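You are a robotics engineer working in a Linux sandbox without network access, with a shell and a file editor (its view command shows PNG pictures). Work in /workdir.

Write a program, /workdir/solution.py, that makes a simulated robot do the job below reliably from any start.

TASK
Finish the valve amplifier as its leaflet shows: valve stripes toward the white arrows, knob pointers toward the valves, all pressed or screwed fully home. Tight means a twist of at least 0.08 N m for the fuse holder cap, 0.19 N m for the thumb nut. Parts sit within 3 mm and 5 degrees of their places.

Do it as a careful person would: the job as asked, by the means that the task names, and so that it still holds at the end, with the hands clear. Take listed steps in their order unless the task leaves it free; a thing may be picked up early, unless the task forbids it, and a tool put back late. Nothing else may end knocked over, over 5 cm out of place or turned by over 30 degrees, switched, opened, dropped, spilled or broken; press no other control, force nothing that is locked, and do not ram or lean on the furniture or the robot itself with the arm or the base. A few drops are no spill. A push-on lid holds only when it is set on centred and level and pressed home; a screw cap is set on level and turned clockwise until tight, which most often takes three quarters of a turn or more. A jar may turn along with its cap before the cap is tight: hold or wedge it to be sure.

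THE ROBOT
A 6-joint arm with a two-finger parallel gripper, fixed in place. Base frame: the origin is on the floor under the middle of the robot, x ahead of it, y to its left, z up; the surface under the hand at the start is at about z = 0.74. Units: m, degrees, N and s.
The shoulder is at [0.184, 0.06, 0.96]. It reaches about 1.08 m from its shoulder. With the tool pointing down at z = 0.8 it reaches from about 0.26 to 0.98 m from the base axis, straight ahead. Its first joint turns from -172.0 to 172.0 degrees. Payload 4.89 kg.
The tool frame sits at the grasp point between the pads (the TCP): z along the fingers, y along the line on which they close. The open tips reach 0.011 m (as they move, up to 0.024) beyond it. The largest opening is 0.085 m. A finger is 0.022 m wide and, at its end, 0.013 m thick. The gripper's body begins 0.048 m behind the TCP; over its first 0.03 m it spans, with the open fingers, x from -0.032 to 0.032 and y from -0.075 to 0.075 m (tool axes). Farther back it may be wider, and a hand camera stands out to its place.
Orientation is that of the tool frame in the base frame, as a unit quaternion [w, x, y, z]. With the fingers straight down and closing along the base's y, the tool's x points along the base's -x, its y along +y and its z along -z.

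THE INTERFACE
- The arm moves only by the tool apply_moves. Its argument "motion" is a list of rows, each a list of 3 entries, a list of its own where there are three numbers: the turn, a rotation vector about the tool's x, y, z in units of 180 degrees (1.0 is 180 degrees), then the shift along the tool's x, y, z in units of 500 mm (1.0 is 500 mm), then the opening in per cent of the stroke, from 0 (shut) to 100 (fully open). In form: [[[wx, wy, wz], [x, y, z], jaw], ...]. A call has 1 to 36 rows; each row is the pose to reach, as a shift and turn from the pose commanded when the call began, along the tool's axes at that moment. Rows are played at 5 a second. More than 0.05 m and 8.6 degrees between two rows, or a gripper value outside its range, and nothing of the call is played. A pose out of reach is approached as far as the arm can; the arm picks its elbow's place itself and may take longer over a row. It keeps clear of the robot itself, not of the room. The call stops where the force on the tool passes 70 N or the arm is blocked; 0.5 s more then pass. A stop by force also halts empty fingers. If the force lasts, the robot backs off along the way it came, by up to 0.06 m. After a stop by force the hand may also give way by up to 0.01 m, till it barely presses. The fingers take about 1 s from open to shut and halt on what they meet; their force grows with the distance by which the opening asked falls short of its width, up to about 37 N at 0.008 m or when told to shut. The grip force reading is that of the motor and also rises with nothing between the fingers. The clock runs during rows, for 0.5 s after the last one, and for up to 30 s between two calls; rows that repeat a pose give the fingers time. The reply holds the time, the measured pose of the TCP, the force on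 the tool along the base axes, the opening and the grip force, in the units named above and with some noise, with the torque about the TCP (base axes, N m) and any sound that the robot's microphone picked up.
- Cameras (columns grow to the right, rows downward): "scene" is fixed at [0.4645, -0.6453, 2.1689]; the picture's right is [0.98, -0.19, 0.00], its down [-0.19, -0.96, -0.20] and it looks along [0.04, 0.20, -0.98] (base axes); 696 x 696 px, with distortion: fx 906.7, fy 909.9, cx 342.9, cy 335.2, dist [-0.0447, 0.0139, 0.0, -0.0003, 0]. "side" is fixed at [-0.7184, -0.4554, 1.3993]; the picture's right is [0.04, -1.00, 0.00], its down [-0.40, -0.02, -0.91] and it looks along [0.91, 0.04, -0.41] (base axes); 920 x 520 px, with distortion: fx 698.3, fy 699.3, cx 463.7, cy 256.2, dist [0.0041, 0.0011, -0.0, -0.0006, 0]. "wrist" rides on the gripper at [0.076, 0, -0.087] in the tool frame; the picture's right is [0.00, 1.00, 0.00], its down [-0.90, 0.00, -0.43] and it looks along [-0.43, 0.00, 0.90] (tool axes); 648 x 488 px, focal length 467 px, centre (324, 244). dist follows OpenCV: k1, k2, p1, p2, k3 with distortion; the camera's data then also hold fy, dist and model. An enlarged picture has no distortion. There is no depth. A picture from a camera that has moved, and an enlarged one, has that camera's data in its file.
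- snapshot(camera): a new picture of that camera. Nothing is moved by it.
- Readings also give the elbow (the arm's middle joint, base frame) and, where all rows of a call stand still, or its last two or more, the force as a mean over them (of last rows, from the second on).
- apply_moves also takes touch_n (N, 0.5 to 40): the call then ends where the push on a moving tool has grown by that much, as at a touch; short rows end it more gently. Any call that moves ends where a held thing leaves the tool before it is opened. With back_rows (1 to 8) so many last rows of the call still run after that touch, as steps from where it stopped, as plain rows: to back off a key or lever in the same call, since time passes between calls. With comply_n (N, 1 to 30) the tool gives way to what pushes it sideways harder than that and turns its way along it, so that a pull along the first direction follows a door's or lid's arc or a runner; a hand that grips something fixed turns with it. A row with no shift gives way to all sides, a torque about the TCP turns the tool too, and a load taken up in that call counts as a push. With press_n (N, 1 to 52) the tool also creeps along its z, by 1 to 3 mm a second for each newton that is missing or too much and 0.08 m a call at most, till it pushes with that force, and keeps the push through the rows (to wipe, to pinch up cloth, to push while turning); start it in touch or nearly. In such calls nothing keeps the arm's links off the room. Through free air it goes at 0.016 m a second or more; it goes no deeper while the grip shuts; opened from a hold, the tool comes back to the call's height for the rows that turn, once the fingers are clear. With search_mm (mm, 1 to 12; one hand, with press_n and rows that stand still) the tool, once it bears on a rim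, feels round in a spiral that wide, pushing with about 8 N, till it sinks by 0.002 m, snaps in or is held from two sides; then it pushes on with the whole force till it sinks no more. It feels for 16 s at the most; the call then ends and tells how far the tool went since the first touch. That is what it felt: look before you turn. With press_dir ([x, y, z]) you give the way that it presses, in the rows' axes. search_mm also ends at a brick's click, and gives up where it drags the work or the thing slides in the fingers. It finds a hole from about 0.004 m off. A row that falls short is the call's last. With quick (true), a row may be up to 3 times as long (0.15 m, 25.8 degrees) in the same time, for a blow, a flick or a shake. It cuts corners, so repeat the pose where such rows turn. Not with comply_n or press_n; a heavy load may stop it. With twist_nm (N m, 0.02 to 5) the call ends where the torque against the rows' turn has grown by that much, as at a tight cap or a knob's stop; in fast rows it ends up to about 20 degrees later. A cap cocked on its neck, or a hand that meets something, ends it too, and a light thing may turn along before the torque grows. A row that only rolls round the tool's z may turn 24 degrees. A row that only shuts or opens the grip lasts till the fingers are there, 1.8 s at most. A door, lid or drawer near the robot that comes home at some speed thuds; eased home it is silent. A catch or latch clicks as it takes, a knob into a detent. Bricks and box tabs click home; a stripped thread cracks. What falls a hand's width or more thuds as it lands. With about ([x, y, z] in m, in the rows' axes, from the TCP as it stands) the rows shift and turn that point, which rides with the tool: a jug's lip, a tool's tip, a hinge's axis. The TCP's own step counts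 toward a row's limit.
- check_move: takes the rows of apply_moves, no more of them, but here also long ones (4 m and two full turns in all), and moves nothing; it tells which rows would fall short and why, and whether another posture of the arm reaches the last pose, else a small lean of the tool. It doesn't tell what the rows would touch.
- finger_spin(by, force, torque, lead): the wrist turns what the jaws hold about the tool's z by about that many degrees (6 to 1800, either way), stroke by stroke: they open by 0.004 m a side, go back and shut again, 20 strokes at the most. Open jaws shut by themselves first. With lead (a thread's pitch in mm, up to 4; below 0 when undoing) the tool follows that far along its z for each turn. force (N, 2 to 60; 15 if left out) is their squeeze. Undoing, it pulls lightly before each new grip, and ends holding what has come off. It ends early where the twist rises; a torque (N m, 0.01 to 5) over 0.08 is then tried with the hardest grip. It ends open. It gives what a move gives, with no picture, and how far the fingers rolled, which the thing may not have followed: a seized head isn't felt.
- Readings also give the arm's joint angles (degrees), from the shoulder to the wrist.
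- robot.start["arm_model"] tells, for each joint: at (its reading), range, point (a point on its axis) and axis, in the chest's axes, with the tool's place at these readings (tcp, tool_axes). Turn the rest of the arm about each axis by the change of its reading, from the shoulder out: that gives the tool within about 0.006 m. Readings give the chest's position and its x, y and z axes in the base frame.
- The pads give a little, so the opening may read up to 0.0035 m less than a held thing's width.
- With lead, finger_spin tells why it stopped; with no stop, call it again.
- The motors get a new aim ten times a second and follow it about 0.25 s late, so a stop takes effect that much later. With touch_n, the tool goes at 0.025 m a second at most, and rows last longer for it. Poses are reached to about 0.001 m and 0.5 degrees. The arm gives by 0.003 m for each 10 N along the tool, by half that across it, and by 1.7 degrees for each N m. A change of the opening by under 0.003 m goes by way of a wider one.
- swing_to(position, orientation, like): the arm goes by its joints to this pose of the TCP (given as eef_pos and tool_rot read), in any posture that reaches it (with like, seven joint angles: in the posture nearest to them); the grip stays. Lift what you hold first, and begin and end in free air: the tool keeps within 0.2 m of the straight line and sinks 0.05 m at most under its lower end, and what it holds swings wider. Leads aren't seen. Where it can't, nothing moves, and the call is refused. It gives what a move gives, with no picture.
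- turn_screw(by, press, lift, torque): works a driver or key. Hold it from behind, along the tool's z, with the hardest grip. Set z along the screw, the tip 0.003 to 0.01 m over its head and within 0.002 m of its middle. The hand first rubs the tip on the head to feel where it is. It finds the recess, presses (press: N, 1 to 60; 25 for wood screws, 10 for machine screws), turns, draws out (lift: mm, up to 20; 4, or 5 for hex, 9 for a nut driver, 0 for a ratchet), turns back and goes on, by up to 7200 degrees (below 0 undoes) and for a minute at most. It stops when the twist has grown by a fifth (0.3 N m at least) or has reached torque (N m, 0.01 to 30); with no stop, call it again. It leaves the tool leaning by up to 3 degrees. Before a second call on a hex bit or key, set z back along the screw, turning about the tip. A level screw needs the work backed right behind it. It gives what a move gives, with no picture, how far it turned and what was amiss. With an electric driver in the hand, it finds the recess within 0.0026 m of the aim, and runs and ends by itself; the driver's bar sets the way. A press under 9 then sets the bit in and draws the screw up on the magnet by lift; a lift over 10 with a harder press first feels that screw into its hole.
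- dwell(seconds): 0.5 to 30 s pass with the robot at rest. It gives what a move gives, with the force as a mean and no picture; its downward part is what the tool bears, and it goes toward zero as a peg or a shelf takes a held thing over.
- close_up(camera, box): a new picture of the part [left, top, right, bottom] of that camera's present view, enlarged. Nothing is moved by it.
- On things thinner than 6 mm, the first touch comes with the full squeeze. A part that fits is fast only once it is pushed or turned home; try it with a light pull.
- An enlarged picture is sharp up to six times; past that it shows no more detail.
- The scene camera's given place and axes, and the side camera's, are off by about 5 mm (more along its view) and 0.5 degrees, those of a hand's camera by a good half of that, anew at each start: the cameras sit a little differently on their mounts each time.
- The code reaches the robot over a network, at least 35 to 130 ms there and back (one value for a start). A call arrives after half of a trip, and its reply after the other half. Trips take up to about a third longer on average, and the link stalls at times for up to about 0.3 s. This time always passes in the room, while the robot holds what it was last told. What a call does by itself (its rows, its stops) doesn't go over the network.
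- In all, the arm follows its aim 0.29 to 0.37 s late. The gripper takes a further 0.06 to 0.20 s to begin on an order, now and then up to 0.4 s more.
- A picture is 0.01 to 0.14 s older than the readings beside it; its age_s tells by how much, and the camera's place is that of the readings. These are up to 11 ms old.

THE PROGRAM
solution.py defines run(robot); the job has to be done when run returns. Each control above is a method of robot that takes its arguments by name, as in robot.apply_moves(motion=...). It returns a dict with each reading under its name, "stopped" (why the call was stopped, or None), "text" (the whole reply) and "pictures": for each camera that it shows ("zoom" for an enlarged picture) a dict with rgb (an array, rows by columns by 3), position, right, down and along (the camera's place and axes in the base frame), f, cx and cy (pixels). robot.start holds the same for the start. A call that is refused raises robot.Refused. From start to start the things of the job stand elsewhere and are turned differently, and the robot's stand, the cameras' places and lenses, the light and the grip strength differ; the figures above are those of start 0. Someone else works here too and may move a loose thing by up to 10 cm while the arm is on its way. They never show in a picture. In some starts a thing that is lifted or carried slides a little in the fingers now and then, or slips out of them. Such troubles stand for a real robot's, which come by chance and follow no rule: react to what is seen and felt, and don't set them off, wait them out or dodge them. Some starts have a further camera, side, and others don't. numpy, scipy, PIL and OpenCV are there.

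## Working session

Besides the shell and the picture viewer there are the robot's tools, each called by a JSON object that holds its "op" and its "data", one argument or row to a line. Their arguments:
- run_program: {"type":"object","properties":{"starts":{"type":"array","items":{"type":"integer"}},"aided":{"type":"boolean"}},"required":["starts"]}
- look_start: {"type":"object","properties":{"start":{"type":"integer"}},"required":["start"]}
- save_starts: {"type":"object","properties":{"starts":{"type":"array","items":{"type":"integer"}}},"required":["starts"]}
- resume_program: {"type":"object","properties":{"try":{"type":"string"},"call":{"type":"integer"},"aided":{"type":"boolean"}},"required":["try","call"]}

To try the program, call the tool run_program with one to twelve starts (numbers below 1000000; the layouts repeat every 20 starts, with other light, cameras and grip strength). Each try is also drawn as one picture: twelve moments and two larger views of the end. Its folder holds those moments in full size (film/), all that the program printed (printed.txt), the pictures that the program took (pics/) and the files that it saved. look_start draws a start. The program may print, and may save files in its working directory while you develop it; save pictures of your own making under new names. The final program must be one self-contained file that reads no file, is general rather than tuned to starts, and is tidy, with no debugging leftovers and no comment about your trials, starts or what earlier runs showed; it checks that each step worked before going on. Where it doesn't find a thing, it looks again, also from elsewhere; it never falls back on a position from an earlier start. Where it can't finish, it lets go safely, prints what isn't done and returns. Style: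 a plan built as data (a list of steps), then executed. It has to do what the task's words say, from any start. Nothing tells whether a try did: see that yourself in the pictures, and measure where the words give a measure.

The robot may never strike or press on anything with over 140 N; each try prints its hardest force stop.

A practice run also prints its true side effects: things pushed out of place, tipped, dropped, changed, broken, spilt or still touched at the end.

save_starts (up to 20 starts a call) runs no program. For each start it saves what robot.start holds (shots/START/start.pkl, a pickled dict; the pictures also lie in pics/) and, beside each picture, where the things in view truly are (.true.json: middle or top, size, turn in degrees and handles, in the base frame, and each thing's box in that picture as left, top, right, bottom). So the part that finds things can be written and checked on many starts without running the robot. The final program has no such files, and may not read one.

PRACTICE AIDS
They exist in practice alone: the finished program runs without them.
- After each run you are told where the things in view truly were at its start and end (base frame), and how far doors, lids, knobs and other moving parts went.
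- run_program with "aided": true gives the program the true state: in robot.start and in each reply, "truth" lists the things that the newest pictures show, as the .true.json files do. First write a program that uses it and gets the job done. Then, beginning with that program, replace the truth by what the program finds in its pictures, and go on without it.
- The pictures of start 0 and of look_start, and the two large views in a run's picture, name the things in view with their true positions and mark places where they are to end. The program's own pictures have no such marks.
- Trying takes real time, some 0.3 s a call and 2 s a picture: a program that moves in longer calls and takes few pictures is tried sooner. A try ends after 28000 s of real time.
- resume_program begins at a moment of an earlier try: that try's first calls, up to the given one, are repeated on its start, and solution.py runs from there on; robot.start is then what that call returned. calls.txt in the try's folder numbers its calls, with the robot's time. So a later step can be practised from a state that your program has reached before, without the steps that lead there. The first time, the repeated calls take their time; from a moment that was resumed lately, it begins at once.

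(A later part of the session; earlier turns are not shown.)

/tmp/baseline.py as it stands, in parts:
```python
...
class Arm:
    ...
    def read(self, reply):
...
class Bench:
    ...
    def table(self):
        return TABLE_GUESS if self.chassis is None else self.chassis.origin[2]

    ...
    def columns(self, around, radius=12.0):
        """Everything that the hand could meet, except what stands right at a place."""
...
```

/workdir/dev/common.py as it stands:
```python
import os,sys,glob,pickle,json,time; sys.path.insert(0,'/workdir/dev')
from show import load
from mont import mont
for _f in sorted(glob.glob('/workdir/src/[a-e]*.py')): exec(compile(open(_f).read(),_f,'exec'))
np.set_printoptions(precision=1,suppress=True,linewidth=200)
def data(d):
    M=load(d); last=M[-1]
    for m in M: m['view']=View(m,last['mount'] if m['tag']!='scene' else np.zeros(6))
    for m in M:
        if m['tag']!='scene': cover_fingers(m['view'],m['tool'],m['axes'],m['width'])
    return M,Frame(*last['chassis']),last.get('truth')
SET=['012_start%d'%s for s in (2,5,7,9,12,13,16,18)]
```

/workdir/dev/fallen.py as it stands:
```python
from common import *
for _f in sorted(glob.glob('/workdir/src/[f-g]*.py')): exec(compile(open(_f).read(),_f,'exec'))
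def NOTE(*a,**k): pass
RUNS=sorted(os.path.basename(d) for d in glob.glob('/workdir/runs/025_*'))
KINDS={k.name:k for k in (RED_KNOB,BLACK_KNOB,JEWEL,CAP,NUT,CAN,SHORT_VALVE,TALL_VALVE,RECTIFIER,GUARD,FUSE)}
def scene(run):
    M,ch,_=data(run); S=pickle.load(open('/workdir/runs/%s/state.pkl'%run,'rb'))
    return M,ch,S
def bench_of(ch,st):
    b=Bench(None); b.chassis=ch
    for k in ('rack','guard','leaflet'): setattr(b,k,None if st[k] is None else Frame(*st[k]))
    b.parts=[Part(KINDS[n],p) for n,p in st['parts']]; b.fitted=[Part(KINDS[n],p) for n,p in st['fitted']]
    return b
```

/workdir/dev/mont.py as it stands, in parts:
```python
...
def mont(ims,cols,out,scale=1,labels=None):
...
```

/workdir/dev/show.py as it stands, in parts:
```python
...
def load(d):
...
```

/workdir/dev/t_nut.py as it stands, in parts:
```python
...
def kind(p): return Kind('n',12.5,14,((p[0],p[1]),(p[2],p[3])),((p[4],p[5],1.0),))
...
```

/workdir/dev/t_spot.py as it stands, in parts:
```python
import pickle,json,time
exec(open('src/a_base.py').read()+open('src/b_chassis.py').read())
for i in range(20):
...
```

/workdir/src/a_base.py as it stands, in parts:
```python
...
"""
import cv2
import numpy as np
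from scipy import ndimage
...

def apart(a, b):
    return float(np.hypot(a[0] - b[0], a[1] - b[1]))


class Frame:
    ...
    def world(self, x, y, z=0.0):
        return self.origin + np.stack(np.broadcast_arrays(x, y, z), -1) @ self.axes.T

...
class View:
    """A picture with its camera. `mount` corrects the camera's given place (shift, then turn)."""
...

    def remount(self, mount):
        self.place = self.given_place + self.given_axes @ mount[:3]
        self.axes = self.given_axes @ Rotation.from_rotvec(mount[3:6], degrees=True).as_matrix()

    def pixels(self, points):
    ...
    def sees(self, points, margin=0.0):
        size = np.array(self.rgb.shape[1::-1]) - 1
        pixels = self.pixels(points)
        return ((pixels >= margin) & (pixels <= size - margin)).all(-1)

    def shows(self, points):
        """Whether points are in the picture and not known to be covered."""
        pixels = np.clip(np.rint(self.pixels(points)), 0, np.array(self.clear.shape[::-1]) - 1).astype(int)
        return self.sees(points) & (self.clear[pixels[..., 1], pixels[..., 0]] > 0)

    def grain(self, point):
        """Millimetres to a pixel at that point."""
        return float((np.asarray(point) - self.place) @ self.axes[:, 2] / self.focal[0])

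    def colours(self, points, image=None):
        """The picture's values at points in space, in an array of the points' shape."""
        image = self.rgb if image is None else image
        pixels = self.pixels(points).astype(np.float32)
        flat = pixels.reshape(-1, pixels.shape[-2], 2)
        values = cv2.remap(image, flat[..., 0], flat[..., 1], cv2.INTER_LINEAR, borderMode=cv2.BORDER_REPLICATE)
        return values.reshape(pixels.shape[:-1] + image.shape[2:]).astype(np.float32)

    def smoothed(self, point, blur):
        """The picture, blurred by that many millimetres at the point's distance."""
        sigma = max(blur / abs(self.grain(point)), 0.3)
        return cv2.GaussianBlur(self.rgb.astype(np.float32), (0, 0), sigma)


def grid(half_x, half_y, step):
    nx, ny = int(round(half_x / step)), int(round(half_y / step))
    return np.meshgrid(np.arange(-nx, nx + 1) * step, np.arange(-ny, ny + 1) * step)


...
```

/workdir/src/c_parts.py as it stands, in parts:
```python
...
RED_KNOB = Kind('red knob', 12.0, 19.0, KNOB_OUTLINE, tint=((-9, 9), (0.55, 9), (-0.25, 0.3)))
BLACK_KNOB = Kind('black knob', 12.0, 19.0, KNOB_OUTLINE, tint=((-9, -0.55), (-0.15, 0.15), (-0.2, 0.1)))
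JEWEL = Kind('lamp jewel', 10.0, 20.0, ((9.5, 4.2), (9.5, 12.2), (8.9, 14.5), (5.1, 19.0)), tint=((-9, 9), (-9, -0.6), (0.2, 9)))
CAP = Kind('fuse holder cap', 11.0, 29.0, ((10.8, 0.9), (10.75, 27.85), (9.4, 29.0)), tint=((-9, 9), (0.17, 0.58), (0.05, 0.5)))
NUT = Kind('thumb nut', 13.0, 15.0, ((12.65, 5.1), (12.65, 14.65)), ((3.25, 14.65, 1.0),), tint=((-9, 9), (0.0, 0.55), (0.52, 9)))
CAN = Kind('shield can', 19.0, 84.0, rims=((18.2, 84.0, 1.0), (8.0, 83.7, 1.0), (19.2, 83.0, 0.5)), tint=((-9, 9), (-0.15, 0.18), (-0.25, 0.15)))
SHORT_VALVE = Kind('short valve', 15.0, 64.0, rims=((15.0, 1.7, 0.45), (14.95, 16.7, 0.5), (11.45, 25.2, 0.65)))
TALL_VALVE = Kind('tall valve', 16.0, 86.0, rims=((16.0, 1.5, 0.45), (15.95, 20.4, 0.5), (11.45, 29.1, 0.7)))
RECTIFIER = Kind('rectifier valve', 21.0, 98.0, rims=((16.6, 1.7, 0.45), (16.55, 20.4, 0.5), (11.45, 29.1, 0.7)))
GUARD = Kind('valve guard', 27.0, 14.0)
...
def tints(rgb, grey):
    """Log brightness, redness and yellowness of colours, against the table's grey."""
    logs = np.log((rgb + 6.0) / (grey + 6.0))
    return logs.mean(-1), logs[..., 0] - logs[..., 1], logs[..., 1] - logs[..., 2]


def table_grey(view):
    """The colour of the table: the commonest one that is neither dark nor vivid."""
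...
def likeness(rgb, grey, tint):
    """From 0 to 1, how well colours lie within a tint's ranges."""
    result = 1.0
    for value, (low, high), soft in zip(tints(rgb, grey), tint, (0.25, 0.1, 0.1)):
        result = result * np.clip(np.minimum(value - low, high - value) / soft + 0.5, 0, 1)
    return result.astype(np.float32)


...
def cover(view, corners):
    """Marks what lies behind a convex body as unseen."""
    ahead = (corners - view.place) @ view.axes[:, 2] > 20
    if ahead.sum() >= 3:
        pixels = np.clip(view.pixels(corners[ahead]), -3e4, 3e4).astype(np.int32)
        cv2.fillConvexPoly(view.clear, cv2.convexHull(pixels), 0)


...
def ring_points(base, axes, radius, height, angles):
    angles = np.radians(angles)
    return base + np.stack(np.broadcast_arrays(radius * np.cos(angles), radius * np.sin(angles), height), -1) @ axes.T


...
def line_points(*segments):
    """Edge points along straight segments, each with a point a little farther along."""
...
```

View /tmp/m.png

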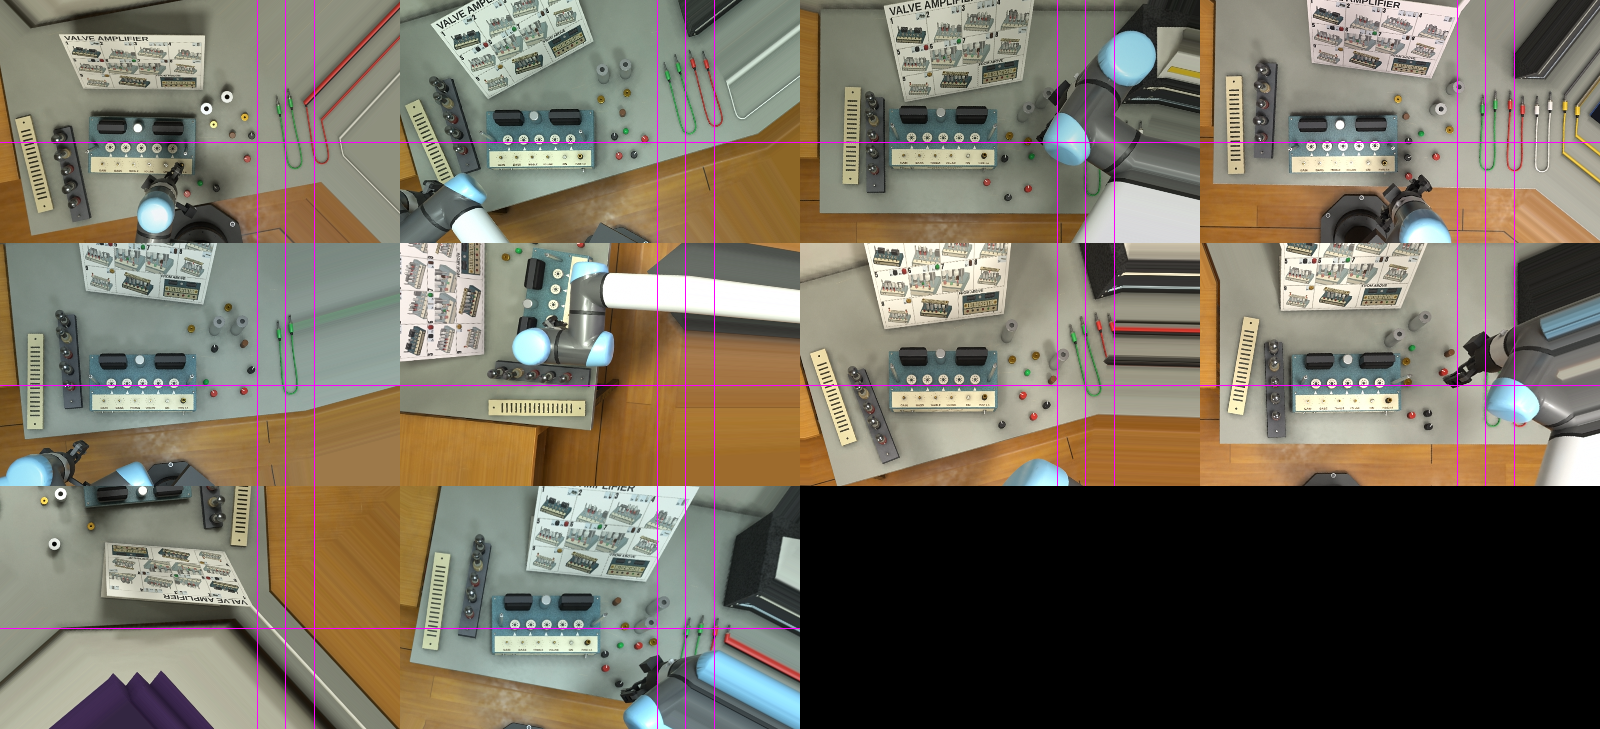

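```bash
cd /workdir; cat dev/ed.py; cp -r src /tmp/src_v026; cat > src/d_stray.py <<'E'


# ---------------------------------------------------------------- finding a part that has fallen

class Relief:
    """The heights of upright columns (x, y, radius, top) as a map around a place on the table."""

    STEP, CELLS = 2.0, 800

    def __init__(self, middle, columns):
        self.corner = middle[:2] - self.STEP * self.CELLS / 2
        heights = np.full((self.CELLS, self.CELLS), middle[2], np.float32)
        for column in columns[np.argsort(columns[:, 3])]:
            cv2.circle(heights, self.cell(column).tolist(), int(round(column[2] / self.STEP)), column[3], -1)
        self.maps = {0: cv2.morphologyEx(heights, cv2.MORPH_CLOSE, np.ones((5, 5), np.uint8))}

    def cell(self, points):
        return np.clip(np.rint((points[..., :2] - self.corner) / self.STEP), 0, self.CELLS - 1).astype(int)

    def top(self, points, radius=0):
        """The greatest height within that distance of each point, or the least for a radius below zero."""
        if radius not in self.maps:
            disc = cv2.getStructuringElement(cv2.MORPH_ELLIPSE, (2 * int(abs(radius) / self.STEP) + 1,) * 2)
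            self.maps[radius] = (cv2.dilate if radius > 0 else cv2.erode)(self.maps[0], disc)
        cell = self.cell(points)
        return self.maps[radius][cell[..., 1], cell[..., 0]]

    def lift(self, points, radius):
        """How far a set of points has to rise to be above everything within that distance."""
        return (self.top(points, radius) - points[..., 2]).max(-1)

    def hides(self, points, eye):
        ray = (eye - points) / (eye[2] - points[..., 2:])
        return np.any([self.top(points + rise * ray) > points[..., 2] + rise for rise in np.geomspace(6, 150, 14)], 0)

    def shade(self, view, middle):
        """Marks what is hidden around a point as unseen."""
        rows, cols = np.indices(view.clear.shape)[:, ::4, ::4]
        rays = np.dstack([(np.dstack([cols, rows]) - view.centre) / view.focal, np.ones(rows.shape)]) @ view.axes.T
        hidden = self.hides(view.place + rays * (middle[2] - view.place[2]) / np.minimum(rays[..., 2:], -0.1), view.place)
        view.clear &= cv2.resize((~hidden).astype(np.uint8), view.clear.shape[::-1])


def painted_over(view, bodies):
    """A copy of a view in which convex bodies are replaced by their surroundings."""
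    copy = View(view.picture, view.mount)
    for corners in bodies:
        cover(copy, corners)
    copy.rgb = cv2.inpaint(view.rgb, 1 - copy.clear, 2, cv2.INPAINT_TELEA)
    return copy


def new_spots(pairs, kind, relief, area):
    """Places at which pairs of old and new views show something new in the part's colour, the likeliest first."""
    size = min(kind.radius, 16.0)
    points = area.world(*grid(520, 290, 2.0))
    points[..., 2] = relief.top(points) + min(size, 0.7 * kind.height)
    total, weight = 0.0, 0.0
    for old, new in pairs:
        seen = new.shows(points) & old.sees(points)
        seen[seen] = ~relief.hides(points[seen], new.place)
        before, now = (view.colours(points, cv2.GaussianBlur(view.rgb, (0, 0), 1.2)) for view in (old, new))
        light, red, yellow = tints(now, before)
        change = np.clip(np.sqrt(light ** 2 + 4 * red ** 2 + 4 * yellow ** 2) / 0.25 - 0.5, 0, 1)
        total, weight = total + seen * change * likeness(now, table_grey(old), kind.tint), weight + seen
    score = cv2.GaussianBlur((total / (weight + 0.7)).astype(np.float32), (0, 0), 7.5 if kind is CAN else 0.25 * size)
    peaks = (score == ndimage.maximum_filter(score, 25)) & (score > 0.08)
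    return points[peaks][np.argsort(-score[peaks])]


class Shape:
    """A round part as edges that can be sought in any attitude.

    profile: (radius, height) from bottom to top; bands: further rings that show on its side.
    tinted: heights at which it has its colour; waist: the range of heights at which it can be gripped.
    Each edge point has the normals of two faces. A crease shows where either face does, a smooth point
    only on the silhouette.
    """

    def __init__(self, profile, bands, tinted, waist):
        profile = np.array(profile, float)
        steps = np.diff(profile, axis=0)
        faces = steps[:, ::-1] * [1, -1] / np.linalg.norm(steps, axis=1, keepdims=True)
        rings = [(ring, (1, 0), (1, 0), False) for ring in bands]
        for ring, before, after in zip(profile, np.vstack([faces[:1], faces]), np.vstack([faces, faces[-1:]])):
            smooth = 0.85 < before @ after < 0.9999
            rings.append((ring, (before + after) / 2 if smooth else before, after, smooth))
        pieces, angles = [], np.arange(9.0, 360.0, 18.0)
        for ring, first, second, smooth in rings:
            points, onward, first, second = (ring_points(0.0, np.eye(3), *pair, angles + turn)
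                                             for pair, turn in ((ring, 0), (ring, 1), (first, 0), (second, 0)))
            pieces.append((points, onward - points, np.stack([first, second], 1), [smooth] * len(points)))
        for low, high, face in zip(profile, profile[1:], faces):
            for side in (-1, 1) if face[0] > 0.5 else ():
                points, onward = line_points(np.array([(0, *low), (0, *high)]) * [1, side, 1])
                normals = np.tile([0, side * face[0], face[1]], (len(points), 2, 1))
                pieces.append((points, onward - points, normals, [True] * len(points)))
        self.points, self.tangents, self.normals, self.smooth = (np.concatenate(piece) for piece in zip(*pieces))
        self.tinted, self.waist = np.array(tinted, float), np.arange(*waist)
        self.height = profile[:, 1].max()

    def toward(self, view, bases, axes):
        """For each pose: its frame spun to face the camera, as rows, and how well each edge point shows."""
        sight = unit(view.place - bases)
        side = unit(np.cross(axes, sight))
        frames = np.stack([np.cross(side, axes), side, axes], 1)
        first, second = np.einsum('nij,nj->ni', frames, sight) @ self.normals.transpose(1, 2, 0)
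        return frames, np.clip(np.where(self.smooth, 1.5 - 7 * abs(first), 6 * np.maximum(first, second)), 0, 1)


KNOB_SHAPE = Shape(((3.4, 0), (11.8, 0), (11.6, 17), (10.6, 19), (10.3, 19)), (), (5, 10, 14), (2, 17))
SHAPES = {
    RED_KNOB: KNOB_SHAPE, BLACK_KNOB: KNOB_SHAPE,
    JEWEL: Shape(((7, 0), (9.6, 0), (9.5, 12), (8.8, 15), (7, 17.6), (4, 19.4), (0.5, 20)), [(9.6, 4)], (10, 13, 16), (1, 13)),
    CAP: Shape(((7.2, 0), (10.8, 0), (10.8, 28), (9.7, 29), (9.4, 29)), (), (7, 14, 22), (2, 28)),
    NUT: Shape(((3.25, 0), (7, 0), (7, 5), (12.65, 5), (12.65, 14.8), (3.25, 14.8)), (), (7, 10, 13), (5, 16)),
    CAN: Shape(((18, 0), (19, 0), (19, 84), (8, 84)), (), (), (10, 75)),
    SHORT_VALVE: Shape(((9, 1), (15, 1), (15, 17), (13.8, 17), (13.8, 55), (12, 60), (8, 63), (0.5, 64)),
                       ((11.45, 25.2), (11.45, 46)), (5, 9, 13), (30, 55)),
    TALL_VALVE: Shape(((9, 1), (16, 1), (16, 20.5), (15.5, 20.5), (15.5, 77), (13.5, 82), (9, 85), (0.5, 86)),
                      ((11.45, 29.1), (11.45, 68)), (5, 10, 15), (35, 75)),
    RECTIFIER: Shape(((9, 1), (16.6, 1), (16.6, 20.5), (15, 20.5), (21, 50), (21, 62), (14, 80), (14, 90), (12, 94.5),
                      (8, 97), (0.5, 98)), ((11.45, 29.1), (11.45, 80)), (5, 10, 15), (50, 63))}


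def edge_map(view, middle, blur):
    """For each pixel the direction of its edge, as the cosine and sine of twice the angle, and whether it is seen."""
    logs = np.log(view.smoothed(middle, blur) + 10.0)
    dx, dy = (cv2.Sobel(logs, cv2.CV_32F, *axis, scale=blur / view.grain(middle) / 8) for axis in ((1, 0), (0, 1)))
    xx, yy, xy = (dx * dx).mean(2), (dy * dy).mean(2), (dx * dy).mean(2)
    power = xx + yy + 0.04 ** 2
    return np.dstack([(xx - yy) / power, 2 * xy / power, np.ones_like(power)]) * view.clear[..., None]


def rate_poses(shape, views, edge_maps, tint_maps, relief, middles, axes):
    """How well the pictures bear out each pose: up to 1 for its edges, less for a wrong colour or a place inside things."""
    bases = middles - axes * shape.height / 2
    gain, count, wrong = 0.0, 0.0, 0.0
    for view, edges, tint in zip(views, edge_maps, tint_maps):
        frames, shown = shape.toward(view, bases, axes)
        local = (middles.mean(0) - view.place) @ view.axes
        flatten = view.axes[:, :2] - np.outer(view.axes[:, 2], local[:2] / local[2])
        dx, dy = np.moveaxis(shape.tangents @ (frames @ flatten), -1, 0)
        points = bases[:, None] + shape.points @ frames
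        cos, sin, seen = np.moveaxis(view.colours(points, edges), -1, 0)
        gain += (shown * (cos * (dy * dy - dx * dx) - 2 * sin * dx * dy) / (dx * dx + dy * dy + 1e-12)).sum(1)
        count += (shown * (0.2 + 0.6 * seen)).sum(1) + 0.1 * len(shape.points)
        if len(shape.tinted):
            wrong += view.colours(bases[:, None] + shape.tinted[:, None] * axes[:, None], tint).mean(1)
    sunk = np.clip(relief.top(points, -4) - points[..., 2] - 1, 0, 3).mean(1)
    return gain / count - 0.3 * wrong / len(views) - 0.3 * sunk


def fit_pose(views, kind, around, relief, grey):
    """The pose of a part that lies at a place in any attitude: its score, its base and its axis."""
    shape, rng, count = SHAPES[kind], np.random.default_rng(0), 10000
    tint_maps = [(1 - likeness(view.smoothed(around, 1.0), grey, kind.tint)) * view.clear for view in views]
    axes = unit(rng.normal(size=(count, 3)) * rng.choice([(1, 1, 1), (1, 1, 0.1), (0.1, 0.1, 1)], count, p=(0.45, 0.45, 0.1)))
    heights = rng.uniform(0, shape.height, (count, 1))
    if len(shape.tinted):
        heights[::2] = shape.tinted.mean()
    middles = around + rng.normal(0, 6, (count, 3)) + axes * (shape.height / 2 - heights)
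    for blur, keep, rounds in ((2.5, 40, 5), (1.2, 12, 8), (0.5, 3, 12)):
        rate = partial(rate_poses, shape, views, [edge_map(view, around, blur) for view in views], tint_maps, relief)
        best = []
        for i in np.argsort(-rate(middles, axes))[:1500]:
            gaps = np.linalg.norm(middles[best] - middles[i], axis=1) + shape.height * np.linalg.norm(axes[best] - axes[i], axis=1) / 2
            if len(best) < keep and (gaps > 2 * blur).all():
                best.append(i)
        middles, axes = np.tile(middles[best], (2, 1)), np.vstack([axes[best], -axes[best]])
        for k in range(rounds):
            shifts, turns = np.linspace(0, 2 * blur * 0.82 ** k, 24)[:, None, None] * rng.normal(size=(2, 24, len(axes), 3))
            tried, turned = (middles + shifts).reshape(-1, 3), unit(axes + turns / (0.4 * max(shape.height, 24))).reshape(-1, 3)
            scores = rate(tried, turned).reshape(24, -1)
            picks = scores.argmax(0) * len(axes) + np.arange(len(axes))
            middles, axes, scores = tried[picks], turned[picks], scores.max(0)
    i = np.argmax(scores)
    return scores[i], middles[i] - axes[i] * shape.height / 2, axes[i]
E
cat > /tmp/e.py <<'E'
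def sub(f, a, b, n=1):
    p='/workdir/src/'+f; s=open(p).read(); assert s.count(a)==n, (f, a, s.count(a)); open(p,'w').write(s.replace(a,b))
E
python3 - <<'E'
exec(open('/tmp/e.py').read())
sub('a_base.py','import cv2\n','from functools import partial\n\nimport cv2\n')
sub('a_base.py','def apart(a, b):','def unit(vectors):\n    return vectors / np.linalg.norm(vectors, axis=-1, keepdims=True)\n\n\ndef apart(a, b):')
sub('a_base.py','    def remount(self, mount):\n','    def remount(self, mount):\n        self.mount = mount\n')
sub('c_parts.py','''rims=((15.0, 1.7, 0.45), (14.95, 16.7, 0.5), (11.45, 25.2, 0.65)))''','''rims=((15.0, 1.7, 0.45), (14.95, 16.7, 0.5), (11.45, 25.2, 0.65)),
                   tint=((-9, 9), (0.5, 9), (-0.25, 0.3)))''')
sub('c_parts.py','''rims=((16.0, 1.5, 0.45), (15.95, 20.4, 0.5), (11.45, 29.1, 0.7)))''','''rims=((16.0, 1.5, 0.45), (15.95, 20.4, 0.5), (11.45, 29.1, 0.7)),
                  tint=((-9, -0.55), (-0.15, 0.2), (-0.25, 0.1)))''')
sub('c_parts.py','''rims=((16.6, 1.7, 0.45), (16.55, 20.4, 0.5), (11.45, 29.1, 0.7)))''','''rims=((16.6, 1.7, 0.45), (16.55, 20.4, 0.5), (11.45, 29.1, 0.7)),
                 tint=((-0.5, 9), (0.08, 0.45), (0.12, 0.6)))''')
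E
cat > dev/t_fit.py <<'E'
from fallen import *
CENTRE={SHORT_VALVE:25.5,TALL_VALVE:36.5,RECTIFIER:42.5}
def overlay(view, kind, base, axis, size=200):
    shape=SHAPES[kind]; turn,shown=shape.toward(view,base[None],axis[None]); shown=shown[0]>0.5
    P=view.pixels(base+shape.points@turn[0]); c=view.pixels(base+axis*shape.height/2); r=0.62*max(shape.height,30)/view.grain(base)
    k=size/2/r; A=np.array([[k,0,size/2-k*c[0]],[0,k,size/2-k*c[1]]]); im=cv2.warpAffine((view.rgb*(0.6+0.4*view.clear[...,None])).astype(np.uint8),A,(size,size),flags=cv2.INTER_AREA if k<1 else cv2.INTER_CUBIC)
    for p in P[shown]: cv2.circle(im,tuple(np.rint(A@np.r_[p,1]).astype(int).tolist()),1,(255,0,255),-1)
    return im[...,::-1].copy()
if __name__=='__main__':
    C={(r,n):(k,p) for f in '01' for r,n,k,p in pickle.load(open('/tmp/cand%s.pkl'%f,'rb'))}
    ims=[];names=[];line={};fits={}
    for run in RUNS:
        M,ch,S=scene(run); b=bench_of(ch,S['last']); relief=Relief(ch.origin,b.columns(np.zeros(3))); grey=table_grey(M[10]['view'])
        for t,n in S['things']:
            k,p=C[run,n]; kind=KINDS[k]
            if p is None or kind not in SHAPES or not any(w in k for w in sys.argv[2:]): continue
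            V=[M[n+j]['view'] for j in range(4)]
            for v in V: relief.shade(v,p)
            t0=time.time(); score,base,axis=fit_pose(V,kind,p,relief,grey)
            err=base+axis*CENTRE.get(kind,kind.height/2)-1000*np.array(t['centre'])+M[-1]['bias']*[1,1,0]; tilt=np.degrees(np.arccos(axis[2]))
            bad=np.linalg.norm(err)>3 or abs(tilt-t['tilt'])>6
            if bad:
                print(run[-2:],n,k[:9],'%.2f'%score,err,'tilt %d/%d'%(tilt,t['tilt']),ch.local(1000*np.array(t['centre'])),'BAD',flush=True)
                for v in (V[0],V[2]): ims.append(overlay(v,kind,base,axis)); names.append('%s %d'%(run[-2:],n))
            else: fits[run,n]=(k,base,axis); line.setdefault(k,[]).append('%.2f/%.1f/%+d'%(score,np.linalg.norm(err),tilt-t['tilt']))
    for k,l in line.items(): print(k,*l)
    print('%.1fs'%(time.time()-t0)); pickle.dump(fits,open('/tmp/fits_%s.pkl'%sys.argv[1],'wb'))
    if ims: mont(ims[:48],8,'/tmp/%s.png'%sys.argv[1],1.0,names)
E
rm /tmp/samples.pkl; cd dev; export OMP_NUM_THREADS=1 OPENBLAS_NUM_THREADS=1 MALLOC_TRIM_THRESHOLD_=4000000000 MALLOC_MMAP_THRESHOLD_=2000000000; (python3 t_fit.py a knob jewel cap nut > /tmp/a.txt 2>&1 &  python3 t_fit.py b valve can > /tmp/b.txt 2>&1 &) ; sleep 1; echo started
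```

```text
class Ed:
    def __init__(self,p): self.p='/workdir/src/'+p; self.s=open(self.p).read()
    def rep(self,a,b):
        assert self.s.count(a)==1,(self.s.count(a),a); self.s=self.s.replace(a,b); self.save()
    def between(self,a,b,new):
        i=self.s.index(a); j=self.s.index(b,i) if b else len(self.s); self.s=self.s[:i]+new+self.s[j:]; self.save()
    def save(self): open(self.p,'w').write(self.s)
started
```

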